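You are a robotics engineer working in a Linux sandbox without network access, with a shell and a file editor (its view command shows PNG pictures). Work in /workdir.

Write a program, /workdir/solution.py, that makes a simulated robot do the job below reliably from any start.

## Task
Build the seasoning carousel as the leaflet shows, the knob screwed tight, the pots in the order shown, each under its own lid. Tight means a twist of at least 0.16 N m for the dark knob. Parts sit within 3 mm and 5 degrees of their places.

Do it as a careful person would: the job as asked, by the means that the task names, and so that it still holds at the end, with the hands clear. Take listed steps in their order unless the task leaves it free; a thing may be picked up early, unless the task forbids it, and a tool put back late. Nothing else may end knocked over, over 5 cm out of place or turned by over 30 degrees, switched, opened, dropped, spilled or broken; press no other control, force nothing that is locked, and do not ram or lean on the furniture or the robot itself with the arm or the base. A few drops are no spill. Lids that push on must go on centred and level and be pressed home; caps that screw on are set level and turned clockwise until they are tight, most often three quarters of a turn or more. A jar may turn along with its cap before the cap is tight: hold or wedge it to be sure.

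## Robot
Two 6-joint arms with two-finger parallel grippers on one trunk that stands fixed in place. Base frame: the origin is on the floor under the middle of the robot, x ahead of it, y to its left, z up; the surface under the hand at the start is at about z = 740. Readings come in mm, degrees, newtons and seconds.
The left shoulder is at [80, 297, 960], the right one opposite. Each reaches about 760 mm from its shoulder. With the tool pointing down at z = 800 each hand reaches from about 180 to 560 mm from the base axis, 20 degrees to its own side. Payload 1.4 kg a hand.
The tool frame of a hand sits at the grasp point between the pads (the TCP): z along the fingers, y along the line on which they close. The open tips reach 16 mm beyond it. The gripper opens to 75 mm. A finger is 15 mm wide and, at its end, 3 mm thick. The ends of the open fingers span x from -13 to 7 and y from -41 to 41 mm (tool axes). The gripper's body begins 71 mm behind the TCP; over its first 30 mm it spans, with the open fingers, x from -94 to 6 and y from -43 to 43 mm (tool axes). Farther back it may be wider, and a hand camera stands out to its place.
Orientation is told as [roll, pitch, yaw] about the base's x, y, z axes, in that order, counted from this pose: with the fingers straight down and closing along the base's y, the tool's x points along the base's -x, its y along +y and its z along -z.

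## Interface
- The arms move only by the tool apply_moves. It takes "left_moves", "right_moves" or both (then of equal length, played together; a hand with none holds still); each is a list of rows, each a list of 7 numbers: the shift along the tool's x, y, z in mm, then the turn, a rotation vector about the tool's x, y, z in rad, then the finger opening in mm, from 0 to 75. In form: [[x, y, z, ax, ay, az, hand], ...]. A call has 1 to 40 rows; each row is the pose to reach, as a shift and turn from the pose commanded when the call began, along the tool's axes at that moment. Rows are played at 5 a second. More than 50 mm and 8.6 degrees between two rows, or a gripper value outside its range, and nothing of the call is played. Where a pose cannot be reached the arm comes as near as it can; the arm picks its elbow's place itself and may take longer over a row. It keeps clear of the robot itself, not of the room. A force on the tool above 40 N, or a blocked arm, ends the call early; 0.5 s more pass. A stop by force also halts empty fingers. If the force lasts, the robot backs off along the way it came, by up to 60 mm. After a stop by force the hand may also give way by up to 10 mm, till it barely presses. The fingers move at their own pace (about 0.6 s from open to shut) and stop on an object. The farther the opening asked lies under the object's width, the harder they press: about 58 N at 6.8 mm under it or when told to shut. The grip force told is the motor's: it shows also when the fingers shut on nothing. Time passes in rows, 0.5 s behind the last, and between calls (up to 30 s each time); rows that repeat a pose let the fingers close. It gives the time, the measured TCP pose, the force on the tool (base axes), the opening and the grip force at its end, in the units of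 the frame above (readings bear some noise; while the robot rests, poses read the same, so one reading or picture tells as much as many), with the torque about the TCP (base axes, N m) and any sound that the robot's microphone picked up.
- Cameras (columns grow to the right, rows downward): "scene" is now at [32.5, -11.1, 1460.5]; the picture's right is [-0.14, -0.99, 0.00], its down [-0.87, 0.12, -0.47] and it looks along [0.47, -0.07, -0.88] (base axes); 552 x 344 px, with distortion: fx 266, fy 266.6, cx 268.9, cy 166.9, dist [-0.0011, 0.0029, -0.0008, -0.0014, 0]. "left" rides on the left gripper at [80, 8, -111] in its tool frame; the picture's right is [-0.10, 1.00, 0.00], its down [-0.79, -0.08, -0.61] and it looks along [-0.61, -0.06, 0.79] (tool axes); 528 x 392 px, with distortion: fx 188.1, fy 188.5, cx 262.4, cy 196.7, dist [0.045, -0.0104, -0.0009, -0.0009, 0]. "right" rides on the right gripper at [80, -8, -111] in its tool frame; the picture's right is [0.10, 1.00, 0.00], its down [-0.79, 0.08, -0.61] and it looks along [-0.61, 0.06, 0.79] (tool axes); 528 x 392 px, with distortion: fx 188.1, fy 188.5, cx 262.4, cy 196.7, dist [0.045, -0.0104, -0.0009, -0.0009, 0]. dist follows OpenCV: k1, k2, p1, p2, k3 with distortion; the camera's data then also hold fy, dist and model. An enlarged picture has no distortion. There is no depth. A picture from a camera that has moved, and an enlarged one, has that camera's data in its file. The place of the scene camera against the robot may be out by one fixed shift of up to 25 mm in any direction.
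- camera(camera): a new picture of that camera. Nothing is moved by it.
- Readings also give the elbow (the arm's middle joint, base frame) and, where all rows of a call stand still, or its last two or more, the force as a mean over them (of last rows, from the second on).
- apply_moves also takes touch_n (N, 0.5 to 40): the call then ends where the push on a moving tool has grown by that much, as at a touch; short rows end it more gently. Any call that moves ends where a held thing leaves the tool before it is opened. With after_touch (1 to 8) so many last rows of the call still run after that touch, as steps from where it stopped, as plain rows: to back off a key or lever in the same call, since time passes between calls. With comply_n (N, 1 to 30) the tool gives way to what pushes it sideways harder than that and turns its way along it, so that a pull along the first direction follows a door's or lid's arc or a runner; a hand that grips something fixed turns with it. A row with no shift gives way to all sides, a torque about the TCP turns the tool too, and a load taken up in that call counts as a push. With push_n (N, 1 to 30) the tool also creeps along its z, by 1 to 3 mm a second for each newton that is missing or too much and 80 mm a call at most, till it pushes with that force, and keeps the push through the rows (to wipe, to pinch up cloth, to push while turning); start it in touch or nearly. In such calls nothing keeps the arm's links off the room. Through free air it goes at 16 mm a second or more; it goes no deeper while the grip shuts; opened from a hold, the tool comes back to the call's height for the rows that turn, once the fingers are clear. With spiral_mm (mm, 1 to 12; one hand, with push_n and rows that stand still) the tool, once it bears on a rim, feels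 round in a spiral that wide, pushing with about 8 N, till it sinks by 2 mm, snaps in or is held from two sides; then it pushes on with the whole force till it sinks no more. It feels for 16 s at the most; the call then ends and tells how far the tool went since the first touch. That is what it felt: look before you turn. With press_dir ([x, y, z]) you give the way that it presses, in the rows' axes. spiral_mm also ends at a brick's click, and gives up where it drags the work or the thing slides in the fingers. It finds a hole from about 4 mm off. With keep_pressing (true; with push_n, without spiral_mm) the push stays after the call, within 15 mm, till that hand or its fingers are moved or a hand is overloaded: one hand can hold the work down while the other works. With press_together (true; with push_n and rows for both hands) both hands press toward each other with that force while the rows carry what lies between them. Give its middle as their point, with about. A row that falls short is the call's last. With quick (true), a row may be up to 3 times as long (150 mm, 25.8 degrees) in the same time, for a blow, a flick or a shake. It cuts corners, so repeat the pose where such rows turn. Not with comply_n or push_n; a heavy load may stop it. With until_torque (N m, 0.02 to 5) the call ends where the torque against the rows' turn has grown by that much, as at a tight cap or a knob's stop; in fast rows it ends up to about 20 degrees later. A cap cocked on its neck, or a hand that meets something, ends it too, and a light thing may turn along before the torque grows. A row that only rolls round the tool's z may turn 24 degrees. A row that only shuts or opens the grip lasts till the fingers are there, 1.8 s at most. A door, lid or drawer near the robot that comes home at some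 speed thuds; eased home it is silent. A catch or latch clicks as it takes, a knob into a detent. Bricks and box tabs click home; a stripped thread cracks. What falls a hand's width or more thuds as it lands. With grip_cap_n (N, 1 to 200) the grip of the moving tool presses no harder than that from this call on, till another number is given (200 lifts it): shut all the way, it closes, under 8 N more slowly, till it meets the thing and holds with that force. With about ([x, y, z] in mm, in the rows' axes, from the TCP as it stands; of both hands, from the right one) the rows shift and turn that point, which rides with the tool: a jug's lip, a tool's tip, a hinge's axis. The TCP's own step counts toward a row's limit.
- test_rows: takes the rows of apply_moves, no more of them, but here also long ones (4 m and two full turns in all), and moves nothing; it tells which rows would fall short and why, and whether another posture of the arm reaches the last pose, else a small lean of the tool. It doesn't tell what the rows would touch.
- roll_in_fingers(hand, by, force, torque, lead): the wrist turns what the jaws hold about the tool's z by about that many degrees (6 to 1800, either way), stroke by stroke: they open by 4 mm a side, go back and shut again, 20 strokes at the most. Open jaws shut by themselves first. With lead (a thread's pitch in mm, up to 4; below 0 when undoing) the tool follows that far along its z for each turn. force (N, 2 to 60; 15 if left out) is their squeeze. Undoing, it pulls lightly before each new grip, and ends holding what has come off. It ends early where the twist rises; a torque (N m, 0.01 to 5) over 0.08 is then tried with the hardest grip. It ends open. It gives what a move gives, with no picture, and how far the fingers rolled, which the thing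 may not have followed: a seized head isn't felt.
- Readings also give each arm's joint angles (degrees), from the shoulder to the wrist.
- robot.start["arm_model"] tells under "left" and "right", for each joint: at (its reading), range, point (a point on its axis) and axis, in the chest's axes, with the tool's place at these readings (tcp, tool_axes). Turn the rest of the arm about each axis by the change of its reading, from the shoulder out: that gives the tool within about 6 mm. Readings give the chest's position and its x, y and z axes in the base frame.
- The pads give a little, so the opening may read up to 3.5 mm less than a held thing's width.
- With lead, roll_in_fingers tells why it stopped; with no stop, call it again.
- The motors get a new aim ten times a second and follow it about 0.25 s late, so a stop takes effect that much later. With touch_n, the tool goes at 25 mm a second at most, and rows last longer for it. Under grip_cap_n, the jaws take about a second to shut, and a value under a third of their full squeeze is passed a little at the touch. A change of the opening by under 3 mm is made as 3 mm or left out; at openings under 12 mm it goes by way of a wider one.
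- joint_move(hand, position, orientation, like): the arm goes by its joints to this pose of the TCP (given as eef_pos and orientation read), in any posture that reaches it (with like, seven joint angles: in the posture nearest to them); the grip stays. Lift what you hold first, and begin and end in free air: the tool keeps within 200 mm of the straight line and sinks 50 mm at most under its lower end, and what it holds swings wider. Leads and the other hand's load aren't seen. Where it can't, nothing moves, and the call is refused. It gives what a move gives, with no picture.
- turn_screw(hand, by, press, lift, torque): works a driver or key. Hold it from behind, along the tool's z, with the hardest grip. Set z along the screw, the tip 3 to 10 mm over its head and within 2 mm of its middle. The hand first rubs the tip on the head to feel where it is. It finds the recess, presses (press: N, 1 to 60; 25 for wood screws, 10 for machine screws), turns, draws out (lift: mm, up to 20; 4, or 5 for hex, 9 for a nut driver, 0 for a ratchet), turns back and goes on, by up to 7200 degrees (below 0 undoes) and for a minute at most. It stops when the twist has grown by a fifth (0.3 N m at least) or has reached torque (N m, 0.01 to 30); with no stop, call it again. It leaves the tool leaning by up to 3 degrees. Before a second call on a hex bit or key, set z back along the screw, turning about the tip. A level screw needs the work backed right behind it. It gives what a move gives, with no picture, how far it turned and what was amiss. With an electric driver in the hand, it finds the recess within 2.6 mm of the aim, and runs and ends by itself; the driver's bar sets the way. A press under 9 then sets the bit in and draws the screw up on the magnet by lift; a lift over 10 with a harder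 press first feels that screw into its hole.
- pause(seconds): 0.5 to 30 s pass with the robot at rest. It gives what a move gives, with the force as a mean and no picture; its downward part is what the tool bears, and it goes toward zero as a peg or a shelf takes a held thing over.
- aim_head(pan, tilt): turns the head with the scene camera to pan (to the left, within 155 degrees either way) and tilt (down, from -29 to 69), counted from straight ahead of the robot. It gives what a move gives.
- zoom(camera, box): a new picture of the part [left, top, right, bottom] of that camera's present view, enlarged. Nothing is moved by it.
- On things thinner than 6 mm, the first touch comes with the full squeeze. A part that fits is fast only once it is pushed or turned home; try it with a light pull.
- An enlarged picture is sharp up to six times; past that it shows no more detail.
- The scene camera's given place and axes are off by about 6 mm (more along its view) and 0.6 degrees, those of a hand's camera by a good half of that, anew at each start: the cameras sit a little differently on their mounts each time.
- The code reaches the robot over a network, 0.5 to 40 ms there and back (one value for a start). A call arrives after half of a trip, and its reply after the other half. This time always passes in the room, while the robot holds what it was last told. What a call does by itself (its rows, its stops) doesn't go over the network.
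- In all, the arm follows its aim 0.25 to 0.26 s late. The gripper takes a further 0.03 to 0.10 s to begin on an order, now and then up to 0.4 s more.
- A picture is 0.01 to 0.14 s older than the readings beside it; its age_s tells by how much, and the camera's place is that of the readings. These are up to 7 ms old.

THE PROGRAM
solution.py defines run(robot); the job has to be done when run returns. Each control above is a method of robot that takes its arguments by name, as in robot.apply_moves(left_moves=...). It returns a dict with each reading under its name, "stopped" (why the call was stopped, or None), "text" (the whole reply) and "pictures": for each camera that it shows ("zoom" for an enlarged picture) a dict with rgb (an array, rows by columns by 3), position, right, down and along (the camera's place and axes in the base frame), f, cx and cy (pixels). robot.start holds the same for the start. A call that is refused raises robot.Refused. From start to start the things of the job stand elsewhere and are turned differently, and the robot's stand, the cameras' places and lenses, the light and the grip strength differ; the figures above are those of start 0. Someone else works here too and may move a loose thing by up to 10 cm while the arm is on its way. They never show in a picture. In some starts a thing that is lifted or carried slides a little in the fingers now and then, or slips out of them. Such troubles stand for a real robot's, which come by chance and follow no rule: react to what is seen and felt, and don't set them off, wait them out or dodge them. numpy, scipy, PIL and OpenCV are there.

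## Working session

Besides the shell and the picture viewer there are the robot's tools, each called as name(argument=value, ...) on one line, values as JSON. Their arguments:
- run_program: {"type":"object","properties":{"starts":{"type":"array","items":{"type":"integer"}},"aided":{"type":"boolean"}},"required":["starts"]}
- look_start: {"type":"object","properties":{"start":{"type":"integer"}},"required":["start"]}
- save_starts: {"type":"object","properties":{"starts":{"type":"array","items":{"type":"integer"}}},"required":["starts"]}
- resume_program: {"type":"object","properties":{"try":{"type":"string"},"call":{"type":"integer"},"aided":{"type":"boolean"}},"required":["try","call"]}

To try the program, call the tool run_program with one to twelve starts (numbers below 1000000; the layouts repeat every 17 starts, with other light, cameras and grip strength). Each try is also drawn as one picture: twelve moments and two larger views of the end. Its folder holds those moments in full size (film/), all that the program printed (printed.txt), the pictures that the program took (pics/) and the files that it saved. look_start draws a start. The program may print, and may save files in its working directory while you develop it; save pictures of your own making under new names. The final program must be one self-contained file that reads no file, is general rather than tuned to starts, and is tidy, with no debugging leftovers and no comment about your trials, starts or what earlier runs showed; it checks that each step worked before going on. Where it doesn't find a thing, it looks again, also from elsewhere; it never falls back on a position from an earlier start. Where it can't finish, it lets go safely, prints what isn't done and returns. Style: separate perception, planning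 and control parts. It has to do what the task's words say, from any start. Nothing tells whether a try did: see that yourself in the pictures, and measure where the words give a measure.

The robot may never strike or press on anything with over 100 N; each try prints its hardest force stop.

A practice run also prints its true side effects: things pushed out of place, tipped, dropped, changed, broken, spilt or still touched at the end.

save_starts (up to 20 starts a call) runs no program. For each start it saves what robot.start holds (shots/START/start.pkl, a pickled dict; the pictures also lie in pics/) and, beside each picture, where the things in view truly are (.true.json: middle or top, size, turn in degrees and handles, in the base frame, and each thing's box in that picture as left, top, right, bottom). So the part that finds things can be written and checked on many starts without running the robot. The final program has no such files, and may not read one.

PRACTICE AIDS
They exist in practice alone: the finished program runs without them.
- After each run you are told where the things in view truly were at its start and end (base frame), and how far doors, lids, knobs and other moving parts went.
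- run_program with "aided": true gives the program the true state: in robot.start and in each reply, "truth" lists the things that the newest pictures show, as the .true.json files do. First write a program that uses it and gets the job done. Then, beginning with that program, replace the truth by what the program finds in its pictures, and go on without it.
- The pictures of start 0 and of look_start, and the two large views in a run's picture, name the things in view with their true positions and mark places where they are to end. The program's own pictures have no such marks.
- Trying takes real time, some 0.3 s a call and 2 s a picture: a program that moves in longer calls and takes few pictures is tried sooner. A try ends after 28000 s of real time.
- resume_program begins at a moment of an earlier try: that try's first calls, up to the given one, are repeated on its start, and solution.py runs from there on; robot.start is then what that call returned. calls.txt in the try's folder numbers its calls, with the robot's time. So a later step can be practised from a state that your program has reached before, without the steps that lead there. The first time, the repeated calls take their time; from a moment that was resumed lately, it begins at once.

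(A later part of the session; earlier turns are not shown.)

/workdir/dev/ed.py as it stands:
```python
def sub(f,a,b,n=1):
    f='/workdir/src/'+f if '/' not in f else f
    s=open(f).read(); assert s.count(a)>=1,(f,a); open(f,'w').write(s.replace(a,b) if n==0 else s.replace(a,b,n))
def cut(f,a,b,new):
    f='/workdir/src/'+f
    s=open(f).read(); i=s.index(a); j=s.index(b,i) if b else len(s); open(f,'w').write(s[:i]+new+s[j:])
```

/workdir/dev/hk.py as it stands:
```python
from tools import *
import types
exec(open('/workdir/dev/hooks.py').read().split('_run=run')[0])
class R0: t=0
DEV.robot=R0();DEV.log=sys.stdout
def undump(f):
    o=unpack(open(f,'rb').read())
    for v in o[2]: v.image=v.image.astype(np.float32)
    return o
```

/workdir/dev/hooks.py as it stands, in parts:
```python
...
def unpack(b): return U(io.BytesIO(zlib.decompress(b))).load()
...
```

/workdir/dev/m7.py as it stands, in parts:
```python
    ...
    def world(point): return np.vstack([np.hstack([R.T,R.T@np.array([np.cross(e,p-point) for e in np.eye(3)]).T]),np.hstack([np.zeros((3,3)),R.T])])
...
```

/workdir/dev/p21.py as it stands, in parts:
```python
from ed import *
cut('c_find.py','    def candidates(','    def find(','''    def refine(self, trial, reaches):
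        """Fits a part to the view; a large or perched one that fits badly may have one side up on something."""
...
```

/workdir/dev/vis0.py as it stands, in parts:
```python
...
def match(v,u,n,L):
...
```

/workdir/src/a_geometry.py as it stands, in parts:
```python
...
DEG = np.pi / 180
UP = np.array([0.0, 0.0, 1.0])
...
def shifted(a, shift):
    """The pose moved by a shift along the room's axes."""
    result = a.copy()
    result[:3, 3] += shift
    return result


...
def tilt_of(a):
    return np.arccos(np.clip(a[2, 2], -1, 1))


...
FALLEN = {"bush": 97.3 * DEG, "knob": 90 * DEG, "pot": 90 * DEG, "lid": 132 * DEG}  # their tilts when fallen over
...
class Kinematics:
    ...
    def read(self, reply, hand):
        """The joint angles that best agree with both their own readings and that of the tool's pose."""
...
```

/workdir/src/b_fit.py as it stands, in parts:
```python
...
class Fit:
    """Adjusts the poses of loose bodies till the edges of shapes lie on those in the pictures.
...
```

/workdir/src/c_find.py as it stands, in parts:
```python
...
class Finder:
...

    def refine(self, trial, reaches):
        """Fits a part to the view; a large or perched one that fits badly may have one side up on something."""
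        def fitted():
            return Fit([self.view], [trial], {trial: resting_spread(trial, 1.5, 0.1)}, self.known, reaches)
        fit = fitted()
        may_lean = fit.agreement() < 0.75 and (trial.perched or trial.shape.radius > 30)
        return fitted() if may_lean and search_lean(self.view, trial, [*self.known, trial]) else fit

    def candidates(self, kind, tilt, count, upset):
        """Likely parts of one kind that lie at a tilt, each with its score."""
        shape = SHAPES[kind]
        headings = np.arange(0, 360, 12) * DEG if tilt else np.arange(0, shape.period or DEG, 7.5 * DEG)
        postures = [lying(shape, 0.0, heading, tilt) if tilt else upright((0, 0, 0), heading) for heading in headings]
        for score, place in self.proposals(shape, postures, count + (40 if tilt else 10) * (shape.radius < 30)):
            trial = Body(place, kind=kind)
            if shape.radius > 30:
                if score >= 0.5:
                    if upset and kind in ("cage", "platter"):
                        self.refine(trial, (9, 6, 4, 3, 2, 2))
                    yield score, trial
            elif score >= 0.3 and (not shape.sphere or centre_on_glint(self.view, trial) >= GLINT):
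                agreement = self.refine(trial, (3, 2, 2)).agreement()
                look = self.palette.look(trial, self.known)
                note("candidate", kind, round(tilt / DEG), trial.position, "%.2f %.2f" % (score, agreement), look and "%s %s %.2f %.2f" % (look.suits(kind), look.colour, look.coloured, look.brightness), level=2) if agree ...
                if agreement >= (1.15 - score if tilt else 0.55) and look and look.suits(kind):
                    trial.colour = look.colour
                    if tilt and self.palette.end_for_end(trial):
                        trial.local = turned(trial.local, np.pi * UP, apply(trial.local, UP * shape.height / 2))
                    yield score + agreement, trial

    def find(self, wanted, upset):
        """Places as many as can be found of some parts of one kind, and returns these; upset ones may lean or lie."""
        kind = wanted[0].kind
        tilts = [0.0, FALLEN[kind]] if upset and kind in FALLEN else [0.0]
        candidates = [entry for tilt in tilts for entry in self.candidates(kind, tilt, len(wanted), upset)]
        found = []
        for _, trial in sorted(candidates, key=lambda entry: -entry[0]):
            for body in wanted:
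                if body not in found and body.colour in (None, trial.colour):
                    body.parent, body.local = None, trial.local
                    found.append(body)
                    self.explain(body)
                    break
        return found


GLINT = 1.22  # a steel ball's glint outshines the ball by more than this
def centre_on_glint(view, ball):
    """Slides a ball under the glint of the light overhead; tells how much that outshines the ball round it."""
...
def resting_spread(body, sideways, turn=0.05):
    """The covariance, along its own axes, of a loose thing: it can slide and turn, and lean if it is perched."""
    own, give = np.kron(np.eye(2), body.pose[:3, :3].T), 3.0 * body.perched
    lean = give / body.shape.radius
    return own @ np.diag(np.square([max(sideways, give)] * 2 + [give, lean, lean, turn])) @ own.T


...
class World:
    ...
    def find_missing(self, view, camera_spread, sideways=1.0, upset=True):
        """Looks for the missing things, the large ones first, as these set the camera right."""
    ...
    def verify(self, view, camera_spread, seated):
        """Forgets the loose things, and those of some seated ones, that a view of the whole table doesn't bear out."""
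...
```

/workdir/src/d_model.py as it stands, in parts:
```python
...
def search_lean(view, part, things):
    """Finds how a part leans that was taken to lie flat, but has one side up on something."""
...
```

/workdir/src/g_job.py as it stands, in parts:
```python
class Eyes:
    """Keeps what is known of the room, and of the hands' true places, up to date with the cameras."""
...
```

View /workdir/pics/a.png

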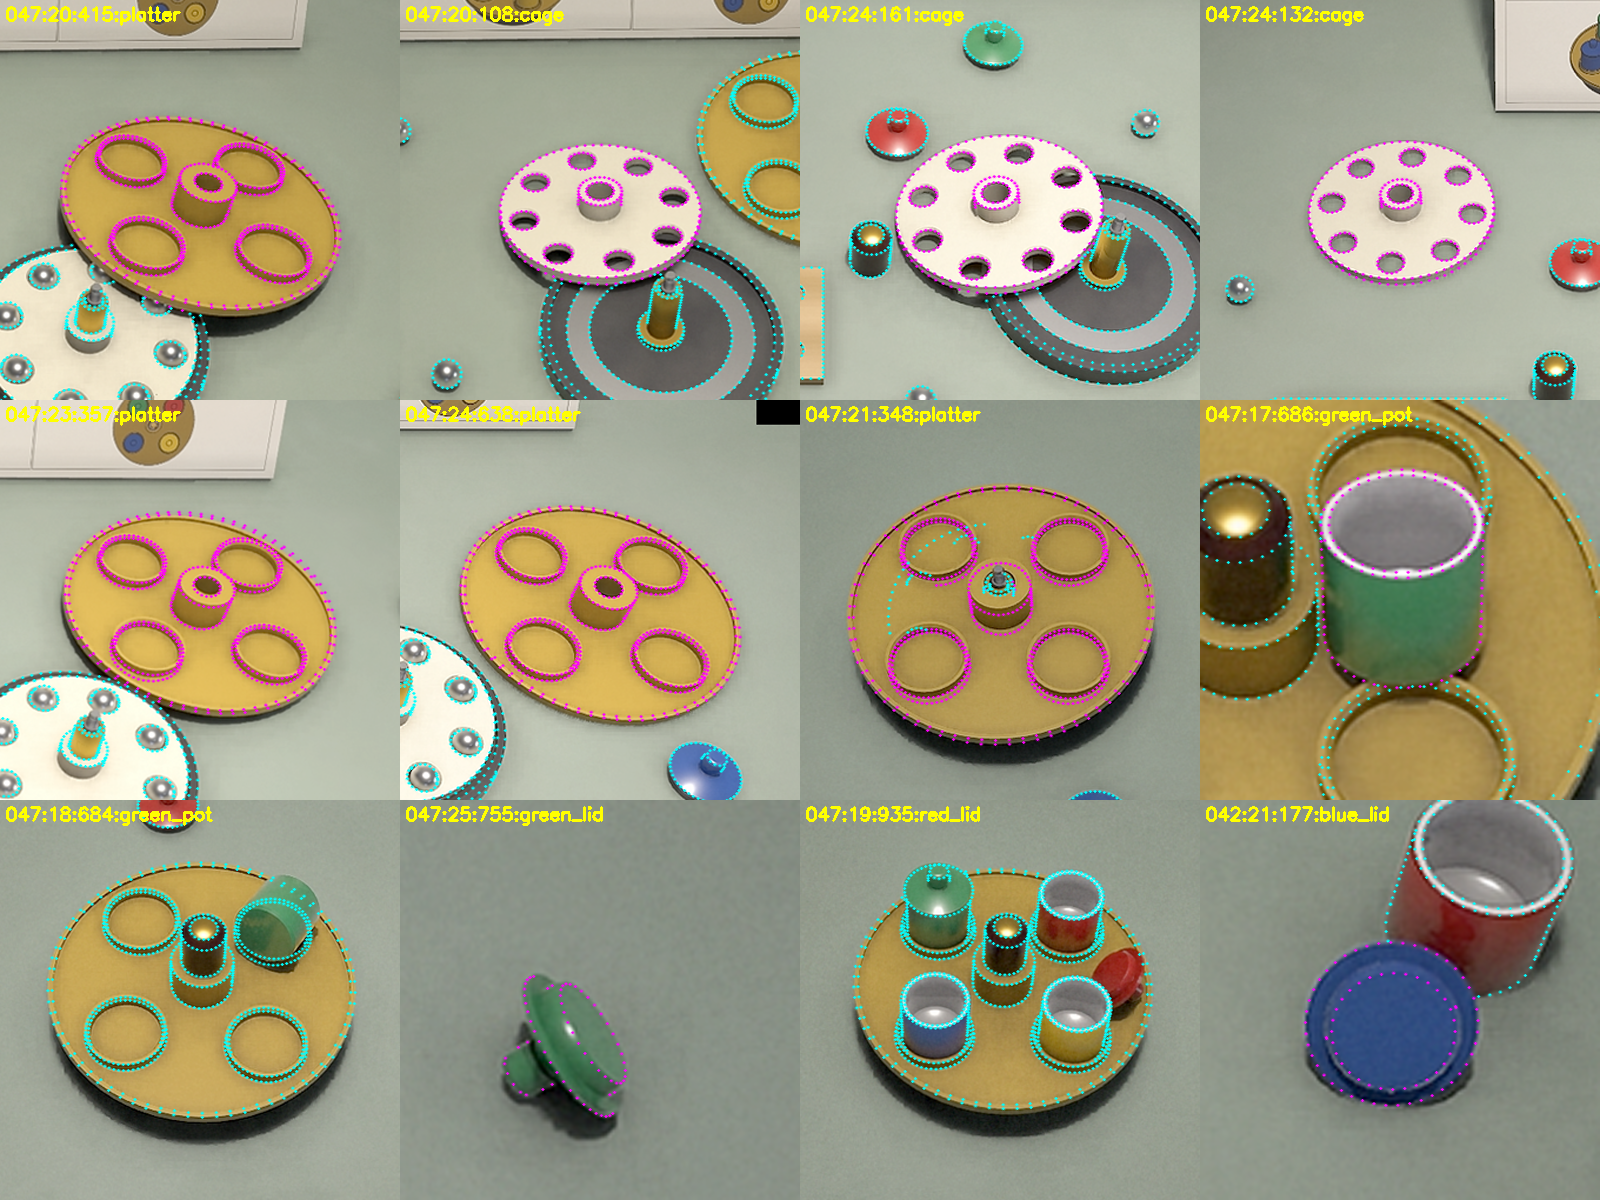

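```bash
cd /workdir/dev && cat > p22.py <<'EOF'
from ed import *
cut('c_find.py','    def refine(','    def candidates(','''    def refine(self, trial, reaches):
        """Fits a part to the view, and tells how well; a large or perched one may have one side up on something."""
        def agreement():
            return Fit([self.view], [trial], {trial: resting_spread(trial, 1.5, 0.1)}, self.known, reaches).agreement()
        level, place = agreement(), trial.local
        if level < 0.75 and (trial.perched or trial.shape.radius > 30):
            trial.local = shifted(place, UP)
            search_lean(self.view, trial, [*self.known, trial])
            askew = [agreement() for _ in range(3)][-1]
            if askew > level + 0.15:
                return askew
            trial.local = place
        return level

''')
sub('c_find.py','''            elif score >= 0.3 and (not shape.sphere or centre_on_glint(self.view, trial) >= GLINT):
                agreement = self.refine(trial, (3, 2, 2)).agreement()
''','''            elif score >= (0.25 if tilt else 0.3) and (not shape.sphere or centre_on_glint(self.view, trial) >= GLINT):
                agreement = self.refine(trial, (3, 2, 2))
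''')
sub('c_find.py','''        tilts = [0.0, FALLEN[kind]] if upset and kind in FALLEN else [0.0]
        candidates = [entry for tilt in tilts for entry in self.candidates(kind, tilt, len(wanted), upset)]
''','''        candidates = list(self.candidates(kind, 0.0, len(wanted), upset))
        if upset and kind in FALLEN and sum(score > 1.4 for score, _ in candidates) < len(wanted):
            candidates += self.candidates(kind, FALLEN[kind], len(wanted), upset)
''')
EOF
python p22.py;  OMP_NUM_THREADS=1 python t84.py -q 047:20:415:platter 047:20:108:cage 047:24:161:cage 047:24:132:cage 047:23:357:platter 047:24:638:platter 047:21:348:platter 047:17:686:green_pot 047:18:684:green_pot 047:25:755:green_lid 047:19:935:red_lid 042:21:177:blue_lid
cat > t86.py <<'EOF'
# all stored re-find surveys: same result as in the run?
from hk import *
import re
note=lambda *a,**k:0
runs=sorted(sum([glob.glob('/workdir/runs/%s_*'%r) for r in sys.argv[3:]],[]))[int(sys.argv[1])::int(sys.argv[2])]
for run in runs:
    for l in open(run+'/log.txt'):
        m=re.match(r" *(\d+) +\S+ survey, lost (\[.+?\]) missing (\[.*\])",l)
        if not m or m[2]=='[]' or m[2].startswith('[]'): continue
        call=int(m[1]);job,arm,views,loose=undump(run+'/d_%04d.bin'%call);v=views[0];w=job.world
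        nxt=[f for f in sorted(glob.glob(run+'/c_*.bin')) if int(f[-8:-4])==call]
        if not nxt: continue
        then={b.name:b for b in unpack(open(nxt[0],'rb').read())[0].world.things}
        t=time.process_time();w.verify(v,Eyes.HEAD_SPREAD/100,set(job.unchecked));lost=w.missing;w.find_missing(v,Eyes.HEAD_SPREAD/100)
        out=[]
        for b in lost:
            o=then.get(b.name)
            if b.local is None and o is None: continue
            if b.local is None or o is None: out.append('%s %s'%(b.name,'NOW MISSING' if o else 'now found %s %.0f'%(b.position,tilt_of(b.pose)/DEG)))
            elif np.linalg.norm(b.position-o.position)>2 or b.perched: out.append('%s %s %.0f -> %s %.0f %s'%(b.name,o.position,tilt_of(o.pose)/DEG,b.position,tilt_of(b.pose)/DEG,'perched'*bool(b.perched)))
        print(run[-12:],call,len(lost),'%.0fs'%(time.process_time()-t),out or '',flush=True)
EOF
(OMP_NUM_THREADS=1 python t86.py 0 2 039 046 047 > /tmp/a0.txt 2>&1 & OMP_NUM_THREADS=1 python t86.py 1 2 039 046 047 > /tmp/a1.txt 2>&1; wait) & sleep 440; cat /tmp/a0.txt /tmp/a1.txt | wc -l; grep -h '\[' /tmp/a0.txt /tmp/a1.txt | cut -c1-250
```

```text
047:20:415:platter missing [] [ 625.55 -202.11  757.09] tilt 9 agr 0.92 6s
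047:20:108:cage missing [] [619.15 -72.55 752.3 ] tilt 9 agr 0.94 3s
047:24:161:cage missing [] [ 555.31 -126.3   756.39] tilt 13 agr 0.95 4s
047:24:132:cage missing [] [698.9   88.83 740.  ] tilt 0 agr 0.96 3s
047:23:357:platter missing [] [ 668.87 -312.41  746.62] tilt 3 agr 0.88 6s
047:24:638:platter missing [] [ 614.76 -378.09  740.  ] tilt 0 agr 0.91 6s
047:21:348:platter missing [] [508.72  52.88 771.6 ] tilt 0 agr 0.93 7s
047:17:686:green_pot missing [] [505.82  -2.36 778.84] tilt 12 agr 0.96 2s
047:18:684:green_pot missing ['green pot'] False 18s
047:25:755:green_lid missing [] [ 560.93 -200.29  763.9 ] tilt 132 agr 0.86 15s
047:19:935:red_lid missing ['red lid'] False 22s
042:21:177:blue_lid missing [] [ 488.59 -198.36  763.9 ] tilt 132 agr 0.78 17s
80
/047_start17 431 1 6s ['platter [ 616.09 -184.28  740.  ] 0 -> [ 618.57 -185.19  740.32] 0 perched']
/047_start17 686 1 2s ['green pot now found [505.82  -2.36 778.84] 12']
/047_start21 348 1 8s ['platter [531.74  54.51 740.  ] 0 -> [508.72  52.88 771.6 ] 0 perched']
/047_start23 64 1 2s ['bush [ 438.77 -186.84  756.98] 0 -> [ 438.59 -186.81  757.07] 0 perched']
/047_start23 357 1 7s ['platter [ 674.34 -315.47  740.  ] 0 -> [ 668.87 -312.41  746.62] 3 perched']
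/047_start25 755 1 16s ['green lid now found [ 560.93 -200.29  763.9 ] 132']
/047_start18 400 1 14s ['knob [620.23 273.75 754.5 ] 90 -> [622.72 276.64 754.5 ] 90 ']
/047_start20 108 1 3s ['cage [622.55 -72.25 740.  ] 0 -> [619.15 -72.55 752.3 ] 9 perched']
/047_start20 122 1 3s ['cage [631.77 -72.74 740.  ] 0 -> [619.23 -72.52 752.28] 9 perched']
/047_start20 415 1 6s ['platter [ 636.89 -206.4   740.  ] 0 -> [ 625.55 -202.11  757.09] 9 perched']
/047_start20 444 2 7s ['platter [ 636.59 -207.08  740.  ] 0 -> [ 625.17 -202.73  757.18] 9 perched']
/047_start22 65 1 2s ['bush [462.46 -21.01 751.96] 0 -> [462.82 -21.03 751.24] 0 perched']
/047_start24 161 1 5s ['cage [ 570.11 -124.68  740.  ] 0 -> [ 555.31 -126.3   756.39] 13 perched']
/047_start24 175 1 4s ['cage [ 570.21 -124.6   740.  ] 0 -> [ 555.31 -126.25  756.42] 13 perched']
/047_start24 223 1 4s ['cage [ 583.11 -129.26  740.  ] 0 -> [ 574.65 -129.3   754.38] 11 perched']
/047_start24 317 2 5s ['cage [ 622.96 -126.73  740.  ] 0 -> [ 617.41 -126.    750.12] 8 perched']
```

```bash
cd /workdir && ls && wc -l src/*.py && cat build.py && ls runs | tail -30
```

```text
build.py
dev
pics
plot.py
reach.py
runs
sheet.py
shots
solution.py
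src
src_bak_1600
src_bak_1700
src_bak_1830
src_bak_2000
src_bak_2200
src_v1
start0
   396 src/a_geometry.py
   257 src/b_fit.py
   394 src/c_find.py
   236 src/d_model.py
   376 src/e_plan.py
   289 src/f_control.py
   513 src/g_job.py
  2461 total
"""build.py [final] [stop=EXPR] [from=runs/X/c_NNNN.bin] [extra=file]"""
import sys,glob,base64
src=''.join(open(f).read() for f in sorted(glob.glob('/workdir/src/*.py')))
a=dict((x.split('=',1)+[1])[:2] for x in sys.argv[1:])
if 'final' in a: src=''.join(l for l in src.splitlines(True) if not l.rstrip().endswith('# dbg'))
else:
    src+=open('/workdir/dev/hooks.py').read()
    if 'stop' in a: src+='DEV.stop=lambda job: %s\n'%a['stop']
    if 'from' in a: src+='DEV.saved=%r\n'%base64.b64encode(open(a['from'],'rb').read())
    if 'extra' in a: src+=open(a['extra']).read()
compile(src,'solution.py','exec');open('/workdir/solution.py','w').write(src);print(len(src.splitlines()),'lines')
041_start132
042_start17
042_start19
042_start21
042_start25
043_start17
044_start25
045_start19
046_start130
046_start132
046_start144
046_start145
046_start146
046_start147
046_start148
046_start149
046_start150
046_start151
046_start152
046_start153
047_start17
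047_start18
047_start19
047_start20
047_start21
047_start22
047_start23
047_start24
047_start25
047_start26
```

```bash
cd /workdir && cat src/g_job.py
```

```text
class Eyes:
    """Keeps what is known of the room, and of the hands' true places, up to date with the cameras."""

    # Poses of the left hand (mirrored for the right one): its place, and its azimuth and lean in degrees.
    LOOKOUTS = (((400, 150, 930), -24, 10), ((430, 400, 900), -15, 25), ((520, 0, 900), -8, 30))
    SEARCH = (((330, 120, 900), -20, 0), ((380, 420, 900), 10, 10),
              ((600, 400, 900), 5, 35), ((620, 170, 900), -35, 35))
    HEAD_AIMS = ((0, 55), (6, 52), (-6, 57))
    FINGER_BOX = [176, 140, 352, 270]
    HEAD_SPREAD = np.array([13, 13, 18, 0.012, 0.012, 0.012])

    def __init__(self, robot, arms, world):
        self.robot, self.arms, self.world = robot, arms, world
        self.head = self.order = None

    def first_survey(self):
        """Finds the things and reads the leaflet; turns the head and tries again if that or the base doesn't show."""
        for pan, tilt in self.HEAD_AIMS:
            self.world.clear()
            self.head = Head(self.robot, pan, tilt)
            view = self.head.panorama()
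            self.world.find_missing(view, self.HEAD_SPREAD, 30.0, upset=False)
            self.order = read_leaflet(view)
            note("survey, missing", [body.name for body in self.world.missing], self.order)  # dbg
            show(view, self.world.things, "survey")  # dbg
            dump(DEV.job, None, [view], {})  # dbg
            if self.order and self.world.base.local is not None:
                return
        raise Trouble("the base or the leaflet isn't to be seen")

    def survey(self, seated):
        """Parks the arms, checks the loose things and some seated ones, and looks for what is missing."""
        world = self.world
        for arm in self.arms:
            arm.park(world.things)
        view = self.head.panorama()
        dump(DEV.job, None, [view], {})  # dbg
        world.verify(view, self.HEAD_SPREAD / 100, seated)
        lost = [body.name for body in world.missing]  # dbg
        world.find_missing(view, self.HEAD_SPREAD / 100)
        note("survey, lost", lost, "missing", [body.name for body in world.missing])  # dbg
        show(view, world.things, "survey")  # dbg

    def _visit(self, arm, lookout):
        (x, y, z), azimuth, lean = lookout
        goal = pose((x, y * arm.side, z), leaning(azimuth * arm.side * DEG, lean * DEG))
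        arm.travel(route(arm, goal, self.world.things, 30, 40))
        arm.rest()

    def calibrate(self, arm):
        """Learns where a hand and its camera truly are, from a few looks over the table."""
        mounted = False
        for lookout in self.LOOKOUTS:
            self._visit(arm, lookout)
            mounted = mounted or calibrate_mount(arm.view(self.FINGER_BOX), arm.tool, arm.opening)
            self.look(arm, {})
        arm.park(self.world.things)

    def search(self, wanted):
        """Looks for missing parts from elsewhere, with the hands' cameras."""
        for arm in self.arms:
            for lookout in self.SEARCH:
                if any(part.local is not None for part in wanted):
                    break
                self._visit(arm, lookout)
                fit = self.look(arm, {})
                if fit:
                    self.world.find_missing(fit.views[0], np.zeros(6))
            arm.park(self.world.things)

    def _fit(self, arm, loose, from_head):
        views, things = [arm.view()], self.world.things
        arm.cover(views[0], 2)
        if from_head is not None:
            views.append(self.head.close_up(from_head.position, from_head.shape.radius + 25))
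            arm.cover(views[1], 5)
            loose = {**loose, self.head.camera: self.HEAD_SPREAD / 200}
        spread = arm.model.spread(arm.joints)
        doubt = np.sqrt(np.diag(spread)[3:].max())
        dump(DEV.job, arm, views, loose)  # dbg
        before = {body: body.pose for body in [arm.tool, *loose]}  # dbg
        if doubt > 0.7 * DEG:
            fixed = [body for body in things if body is not arm.held]
            arm.tool.local = search_turn(views[0], fixed, min(3 * doubt, 10 * DEG)) @ arm.tool.local
        platter = self.world.platter
        if platter in loose and platter.parent is self.world.base:
            search_spin(views[:1], platter, things)
        fit = fit_with_search(lambda: Fit(views, things, {arm.tool: spread, **loose}, reaches=(12, 9, 6, 4, 3, 2, 2)),
                              things, arm.held or from_head)
        note("look %.2f %d" % (fit.agreement(), sum(fit.support.values())), *["| %s %.2f %s" % (body.name, fit.agreement(body) if body.kind else fit.surprise(body), twist_between(before[body], body.pose) / np.r_[1, 1, 1, DEG, DEG, DEG]) for body in before if body is not self.head.camera and body.kind != "base"])  # dbg
        for view in views:  # dbg
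            show(view, things, "look")  # dbg
        return fit

    def look(self, arm, loose, from_head=None):
        """Sets a hand's pose and those of some loose things right by the hand's camera; gives the fit, if it is good.

        A picture that is far from what was expected may have caught the arm before it was at rest, and is taken again.
        """
        before = {body: body.local for body in [self.head.camera, *loose]}
        for attempt in range(3):
            if attempt == 2:
                arm.model.loosen()
            fit = self._fit(arm, loose, from_head)
            moved = [None] + [body for body in fit.samples if body.parent is None]
            agreement = max(fit.agreement(*(other for other in fit.samples if body not in other.lineage()))
                            for body in moved)
            if agreement > 0.55 and (attempt or fit.surprise(arm.tool) < 4):
                arm.model.learn(arm.joints, arm.tool.pose, fit.spread(arm.tool))
                return fit
            for body, local in before.items():
                body.local = local
            arm.rest()
        return None


# =====================================================================================
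# Control: handling the parts
# =====================================================================================

class Hands:
    """Takes parts up, sets them on their seats and screws the knob down, checking each by sight and touch."""

    TIGHT = 0.25  # N m beyond the joints' friction
    SCREW_GRIP = 36.0  # N; the pads slip on the knob at about 0.35 N m

    def __init__(self, arms, world, eyes):
        self.arms, self.world, self.eyes = arms, world, eyes
        self.doubted, self.grip_doubt = set(), 1.0

    def approach(self, arm, goal):
        for other in self.arms:
            if other is not arm:
                other.park(self.world.things)
        arm.travel(route(arm, goal, self.world.things, 15, 30 if arm.held else 18))

    def watch(self, arm, loose, needed, from_head=None):
        """Looks with a hand's camera, and makes sure that a thing on the table still is where it was."""
        fit = self.eyes.look(arm, loose, from_head)
        if not fit:
            raise Trouble(f"the {arm.hand} camera doesn't show what it should")
        stack = self.world.stack(needed)
        note("watch", needed.name, "%.2f" % fit.agreement(*stack), level=2)  # dbg
        shows = sum(fit.samples.get(body, 0) for body in stack) >= 10
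        if shows and fit.agreement(*stack) < 0.35 - 0.2 * (needed in self.doubted):
            self.doubted.add(needed)
            raise Trouble(f"the {needed.name} isn't where it was")
        return fit

    def check_place(self, arm, part):
        """Looks at a loose part under the hand, and makes sure that neither it nor a thing near it was moved."""
        fit = self.watch(arm, {part: resting_spread(part, 1.5)}, part, None if part.shape.sphere else part)
        for body in fit.samples:
            near = np.linalg.norm(body.position - part.position) < body.shape.radius + 150
            if near and body.parent is None and body not in self.doubted \
                    and fit.samples[body] > 12 and fit.agreement(*self.world.stack(body)) < 0.2:
                self.doubted.add(body)
                raise Trouble(f"the {body.name} isn't where it was")

    def pick(self, move):
        """Comes down on a part, looking and correcting on the way, and shuts the fingers till they hold it."""
        arm, part, handling = move.arm, move.part, HANDLING[move.part.kind]

        def grasp(height):
            return shifted(picking_poses(part, move.pick), UP * height)

        def look_at_part():
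            self.check_place(arm, part)
            joints, slack = arm.model.joints(grasp(0))
            if slack < 0 or arm.kinematics.bend(joints) < least_bend:
                raise Trouble(f"the {part.name} lies farther out than it seemed")
        least_bend = min(arm.kinematics.bend(arm.model.joints(grasp(0))[0]) - 4 * DEG, 22 * DEG)
        over, width, opening = part.shape.height - handling.tip, width_of(part), opening_for(part, move.pick)
        arm.grip = opening
        self.approach(arm, grasp(over + 22))
        for height in (over + 6, over / 2):
            look_at_part()
            arm.aim(grasp(height), PAD_MIDDLE)
            arm.settle(grasp(height), PAD_MIDDLE, 2.5)
        for _ in range(3):
            arm.aim(grasp(0), PAD_MIDDLE)
            arm.settle(grasp(0), PAD_MIDDLE, 1.5)
            note("grasp off", arm.offset(grasp(0), PAD_MIDDLE))  # dbg
            before = arm.tool.pose
            arm.set_grip(width - 9, grip_cap_n=200)
            note("width", arm.opening, arm.reply[arm.hand + "_finger_force"], arm.offset(grasp(0), PAD_MIDDLE))  # dbg
            if abs(arm.opening + 1.5 - width) < 3.5 and np.linalg.norm(arm.offset(grasp(0), PAD_MIDDLE)) < 9:
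                break
            arm.set_grip(opening, relax=True)
            look_at_part()
        else:
            self.world.forget(part)
            raise Trouble(f"the fingers missed the {part.name}")
        part.attach(arm.tool)
        part.local = between_pads(part.local)
        arm.hold(part)
        self.grip_doubt = max(np.linalg.norm(arm.offset(before, PAD_MIDDLE)) / 2.5, 1.0)
        self.doubted.clear()

    def align(self, move):
        """Brings a held part over its seat, looking and correcting on the way down; tells whether it got there."""
        arm, part, seat, handling = move.arm, move.part, move.seat, HANDLING[move.part.kind]
        tolerance = handling.tolerance if seat.parent else 4.0

        def goal(height):
            return shifted(entering_pose(part, seat, move.put), UP * (entry_height(seat) + height))
        height = 36 if part.shape.radius > 30 and seat.parent else 24
        self.approach(arm, goal(height))
        for turn in range(6):
            if not arm.holds:
                raise Trouble(f"the {part.name} slipped out")
            loose = {part: grip_spread(part, 0.5 if turn else self.grip_doubt), **support_spreads(seat)}
            self.watch(arm, loose, seat.lineage()[-1], part if seat.parent and not part.shape.sphere else None)
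            point = apply(part.local, UP * part.shape.sphere)
            offset = arm.offset(goal(height), point)
            note("align", height, offset, "tilt %.1f" % (tilt_of(part.pose) / DEG))  # dbg
            askew = 0.0 if part.shape.sphere else tilt_of(inverse(goal(height) @ part.local) @ part.pose)
            aside = np.linalg.norm(offset[:2])
            if height <= 6 and aside < tolerance + 0.15 * turn and askew < (2.5 + 0.5 * turn) * DEG:
                break
            height = 13 if height > 13 and aside > 4 else 5
            arm.aim(goal(height), point)
            arm.settle(goal(height), point, tolerance, 2)
            if height == 5 and tolerance > 1.2:
                break
        return np.linalg.norm(arm.offset(goal(height), point)[:2]) < tolerance + 2

    def lower(self, move):
        """Lets a held part straight down, in steps short enough to meet a rim gently; tells whether it went in."""
        arm, part, seat = move.arm, move.part, move.seat
        point = apply(part.local, UP * part.shape.sphere)
        if release_height(part.kind, seat):
            goal = shifted(placing_pose(part, seat, move.put), UP * release_height(part.kind, seat))
            arm.aim(goal, point)
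            arm.settle(goal, point, 1.8)
            note("release at", arm.offset(goal, point))  # dbg
            return np.linalg.norm(arm.offset(goal, point)[:2]) < 4

        def height(tool):
            return apply(tool, point)[2] - part.shape.sphere - seat.position[2]
        level, end = arm.tool.pose, -2.0
        if dips(seat):
            level = placing_pose(part, seat, move.put)
            dipped = shifted(entering_pose(part, seat, move.put), UP * (entry_height(seat) - 4.5))
            forward = np.cross(dipped[:3, 1], UP)
            arm.slide(dipped, 30, free=False)
            note("dipped", arm.offset(dipped, point), arm.reply[arm.hand + "_force"])  # dbg
            arm.slide(shifted(dipped, forward * (SHORT["lid"] + 2.5) - UP * 2), 20, free=False)
            note("forward", part.position - seat.position, arm.reply[arm.hand + "_force"])  # dbg
        for stop in [*np.arange(entry_height(seat) - 7, end + 4, -18), end]:
            arm.slide(shifted(level, UP * (stop - height(level))), free=False)
            reached = height(arm.tool.pose)
            note("lower to %.1f: %.1f" % (stop, reached), (part.position - seat.position)[:2], arm.reply[arm.hand + "_force"])  # dbg
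            if reached > max(stop, 0) + 4:
                return not seat.parent or reached < entry_height(seat) - 8
        return True

    def release(self, arm, part):
        """Opens the fingers and lifts them off a part."""
        arm.set_grip(max(arm.grip + 9 if arm.held else 0, HANDLING[part.kind].width) + 14, relax=True)
        arm.hold(None)
        if part.parent is arm.tool:
            part.attach(None)
        arm.slide(shifted(arm.tool.pose, UP * (part.shape.height - HANDLING[part.kind].tip + 15)), 100)

    def check_seat(self, move):
        """Looks whether a part sits on its seat; one that doesn't stays loose where it is."""
        arm, part, seat = move.arm, move.part, move.seat
        part.local = seat.pose if seat.fallen else upright(seat.position, yaw_of(part.pose))
        if not seat.parent:
            self.eyes.look(arm, {part: resting_spread(part, 2.5)})
            return
        part.attach(seat.parent)
        if part.shape.sphere:
            return
        fit = self.eyes.look(arm, {part: [2, 2, 3, 3 * DEG, 3 * DEG, 3 * DEG], **support_spreads(seat)}, part)
        offset = part.position - seat.position
        note("seated", part.name, offset, "tilt %.1f" % (tilt_of(part.pose) / DEG))  # dbg
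        if not fit or fit.agreement(part) < 0.4:
            raise Trouble(f"the {part.name} doesn't show on its seat")
        if np.linalg.norm(offset * (0.7, 0.7, 1)) > 3 or tilt_of(part.pose) > 5 * DEG:
            part.attach(None)
            raise Trouble(f"the {part.name} isn't home")
        part.local = seat.local @ upright((0, 0, 0), yaw_of(part.local))

    def put(self, move):
        """Sets a held part on its seat; one that meets a rim is lifted and aimed again."""
        for _ in range(4):
            if self.align(move) and self.lower(move):
                break
        else:
            raise Trouble(f"the {move.part.name} doesn't go in")
        self.release(move.arm, move.part)
        self.check_seat(move)

    def stroke(self, arm, knob, sweep, grip):
        """Turns the knob by one sweep and goes back open; gives the twist, infinite if the pads rolled off."""
        width, grasps = HANDLING["knob"].width, grasp_poses("knob", knob.position, sweep)
        arm.settle(grasps[0], PAD_MIDDLE, 1.5)
        arm.set_grip(width - 9, grip_cap_n=grip)
        if abs(arm.opening - width) > 3:
            raise Trouble("the fingers missed the knob")
        twist = np.inf
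        with contextlib.suppress(Trouble):
            arm.travel(grasps, 200, free=False)
            if np.linalg.norm(arm.offset(grasps[-1], PAD_MIDDLE)[:2]) < 7:
                twist = arm.twist(knob.position)
        note("stroke", len(sweep), grip, "twist %.2f" % twist, "z %.1f" % (knob.local[2, 3] - 66.8), arm.offset(grasps[-1], PAD_MIDDLE), arm.opening, arm.reply[arm.hand + "_finger_force"], "lead5 %.1f" % (arm.lead[5] / DEG))  # dbg
        arm.set_grip(width + 14, relax=True)
        arm.travel(grasps[(sweep * arm.tool.pose[:3, :3]).sum(axis=(1, 2)).argmax()::-1], 240)
        return twist

    def tighten(self, arm, knob, sweep):
        """Runs the knob down with long strokes; once it is stiff, short ones tighten it and measure the twist.

        What the first strokes feel, while the knob still runs free, is the arm's own friction.
        """
        loose, short = {knob: [0, 0, 1.2, 0, 0, 0]}, sweep[:6]
        arm.grip = HANDLING["knob"].width + 14
        self.approach(arm, shifted(grasp_poses("knob", knob.position, sweep[0]), UP * 35))
        self.watch(arm, loose, self.world.base)
        felt, firm, stiff, grip = [], 0, False, self.SCREW_GRIP
        for count in range(int(10 * 360 / (5 * len(sweep) - 5)) + 25):
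            if count % 4 == 3:
                self.watch(arm, {**loose, **support_spreads(knob)}, self.world.base)
            felt.append(self.stroke(arm, knob, short if stiff else sweep, grip))
            twist = felt[-1] - min(np.median(felt[:8]), 0.15)
            firm = firm + 1 if stiff and self.TIGHT < twist < np.inf else 0
            if firm == 2:
                break
            if stiff and 0.5 * self.TIGHT < twist <= self.TIGHT:
                grip = min(grip + 8, 60)
            stiff = twist > 0.45 * self.TIGHT
        self.release(arm, knob)
        self.eyes.look(arm, loose, knob)
        note("knob z %.1f" % (knob.local[2, 3] - 66.8), firm)  # dbg
        if firm < 2 or knob.local[2, 3] > SEAT_HEIGHTS["knob"] + 3:
            raise Trouble("the knob doesn't screw home")


# =====================================================================================
# The job
# =====================================================================================

class Job:
    """Works through the leaflet's steps, and takes up again those that didn't hold."""

    SETBACKS = 12

    def __init__(self, robot):
        self.robot, self.world = robot, World()
        self.arms = [Arm(robot, hand) for hand in HANDS]
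        self.eyes = Eyes(robot, self.arms, self.world)
        self.hands = Hands(self.arms, self.world, self.eyes)
        self.move, self.unchecked, self.tight = None, [], False

    def steps(self):
        """The leaflet's steps, each as a list of groups of like parts; the far pots come first."""
        world, order = self.world, self.eyes.order or dict.fromkeys(HUES, 0.0)
        colours = sorted(order, key=lambda colour: -np.cos(order[colour]))
        return [[[world.bush]], [[world.cage]], [world.balls], [[world.platter]], [[world.knob]],
                [[world.pots[colour]] for colour in colours], [[world.lids[colour]] for colour in colours]]

    def seats(self, part):
        """The free seats that a part may take."""
        world = self.world
        if part.kind == "ball":
            taken = [ball.local[:2, 3] for ball in world.balls if ball.parent]
            return [seat_on(world.cage, "ball", hole) for hole in HOLES
                    if not any(np.allclose(spot, hole, atol=5) for spot in taken)]
        if part.kind == "pot":
            placed = [pot for pot in world.pots.values() if pot.parent is world.platter]
            turn = -yaw_of(world.platter.pose)
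            if placed:
                turn = np.arctan2(placed[0].local[1, 3], placed[0].local[0, 3]) - self.eyes.order[placed[0].colour]
            direction = rotation(UP * (self.eyes.order[part.colour] + turn))[:2, 0]
            return [seat_on(world.platter, "pot", POCKETS[(POCKETS @ direction).argmax()])]
        return [seat_on(world.pots[part.colour] if part.kind == "lid" else world.base, part.kind)]

    def seek(self, parts):
        """Looks for missing parts with the hands and with the head in turn, till one of them shows."""
        for look_again in (lambda: self.eyes.search(parts), self.inspect) * 2:
            look_again()
            if any(part.local is not None for part in parts):
                return
        raise DeadEnd(f"the {parts[0].name} isn't to be seen")

    def bring(self, parts):
        """Makes the next move that brings one of some like parts to its seat."""
        found = [part for part in parts if part.local is not None]
        if not found:
            self.seek(parts)
            return
        world, planner, move = self.world, Planner(self.arms, self.world), None
        if world.platter in parts:
            move = planner.clearing([body for body in world.loose
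                                     if body.kind in ("knob", "pot", "lid") and body not in self.unchecked])
        elif found[0].fallen:
            move = planner.righting(found[0])
        move = move or planner.next_move(found, self.seats(found[0]))
        if move is None:
            raise DeadEnd(f"the {found[0].name} is out of reach")
        note("MOVE", move.part.name, move.arm.hand, "cost %.1f" % move.cost, describe(move.pick), describe(move.put), move.part.position, "->", move.seat.position)  # dbg
        self.move = move
        self.hands.pick(move)
        self.unchecked.append(move.part)
        self.hands.put(move)
        if move.part.kind == "lid" and move.seat.fallen:
            world.forget(move.part)
            self.inspect()

    def screw(self):
        plan = Planner(self.arms, self.world).stroke(self.world.knob)
        if plan is None:
            raise DeadEnd("the knob is out of reach")
        arm, sweep = plan
        note("SCREW", arm.hand, describe(sweep[0]), describe(sweep[-1]))  # dbg
        self.hands.tighten(arm, self.world.knob, sweep)
        self.tight = True

    def inspect(self):
        """Surveys the table, with the parts that were set down since the last time and the tops of the pots."""
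        world = self.world
        lids = [lid for lid in world.lids.values() if lid in world.things]
        tops = lids + [pot for pot in world.pots.values()
                       if pot.parent and all(np.linalg.norm((lid.position - pot.position)[:2]) > 20 for lid in lids)]
        self.eyes.survey({*self.unchecked, *tops})
        self.unchecked = []

    def advance(self):
        """Does the next thing that is still to do; tells whether there was one."""
        for step in self.steps():
            for group in step:
                parts = [part for part in group if part.parent is None]
                if parts:
                    self.bring(parts)
                    return True
            if any(part in self.unchecked for group in step for part in group):
                self.inspect()
                return True
            if step[0][0] is self.world.knob and not self.tight:
                self.screw()
                return True
        return False

    def free_hands(self):
        """Sets down what a hand still holds; a part that has left the hand over its seat is looked for there."""
        for arm in self.arms:
            part, move = arm.held, self.move
            if part and arm.holds:
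                with contextlib.suppress(Trouble):
                    self.hands.put(Planner(self.arms, self.world).set_aside(move))
            if arm.held:
                over_seat = np.linalg.norm((part.position - move.seat.position)[:2]) < 30
                self.hands.release(arm, part)
                if over_seat:
                    with contextlib.suppress(Trouble):
                        self.hands.check_seat(move)
                else:
                    self.world.forget(part)
            if arm.grip < arm.opening - 3:
                arm.set_grip(arm.opening + 12, relax=True)

    def prepare(self):
        for arm in self.arms:
            arm.set_command(arm.park_pose)
            arm.parked = True
        self.eyes.first_survey()
        for arm in self.arms[::-1]:
            self.eyes.calibrate(arm)

    def build(self):
        """Goes on till all is done; after too many setbacks, raises the last of them."""
        setbacks, upset = 0, False
        while True:
            try:
                if upset:
                    self.free_hands()
                    self.inspect()
                    upset = False
                checkpoint(self)  # dbg
                if not self.advance():
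                    return
            except (Trouble, self.robot.Refused) as trouble:
                note("TROUBLE", trouble)  # dbg
                setbacks, upset = setbacks + 1, True
                if setbacks > self.SETBACKS or isinstance(trouble, DeadEnd):
                    raise

    def withdraw(self):
        with contextlib.suppress(Trouble, self.robot.Refused):
            self.free_hands()
        for arm in self.arms:
            with contextlib.suppress(Trouble, self.robot.Refused):
                arm.park(self.world.things)

    def undone(self):
        parts = [part.name for step in self.steps() for group in step for part in group if part.parent is None]
        return parts + ["tightening the knob"] * (not self.tight)


def run(robot):
    job = Job(robot)
    DEV.job = job  # dbg
    try:
        job.prepare()
        job.build()
        print("The carousel is built.")
    except (Trouble, robot.Refused) as trouble:
        job.withdraw()
        print(f"Gave up: {trouble}. Not done: {', '.join(job.undone())}.")
```

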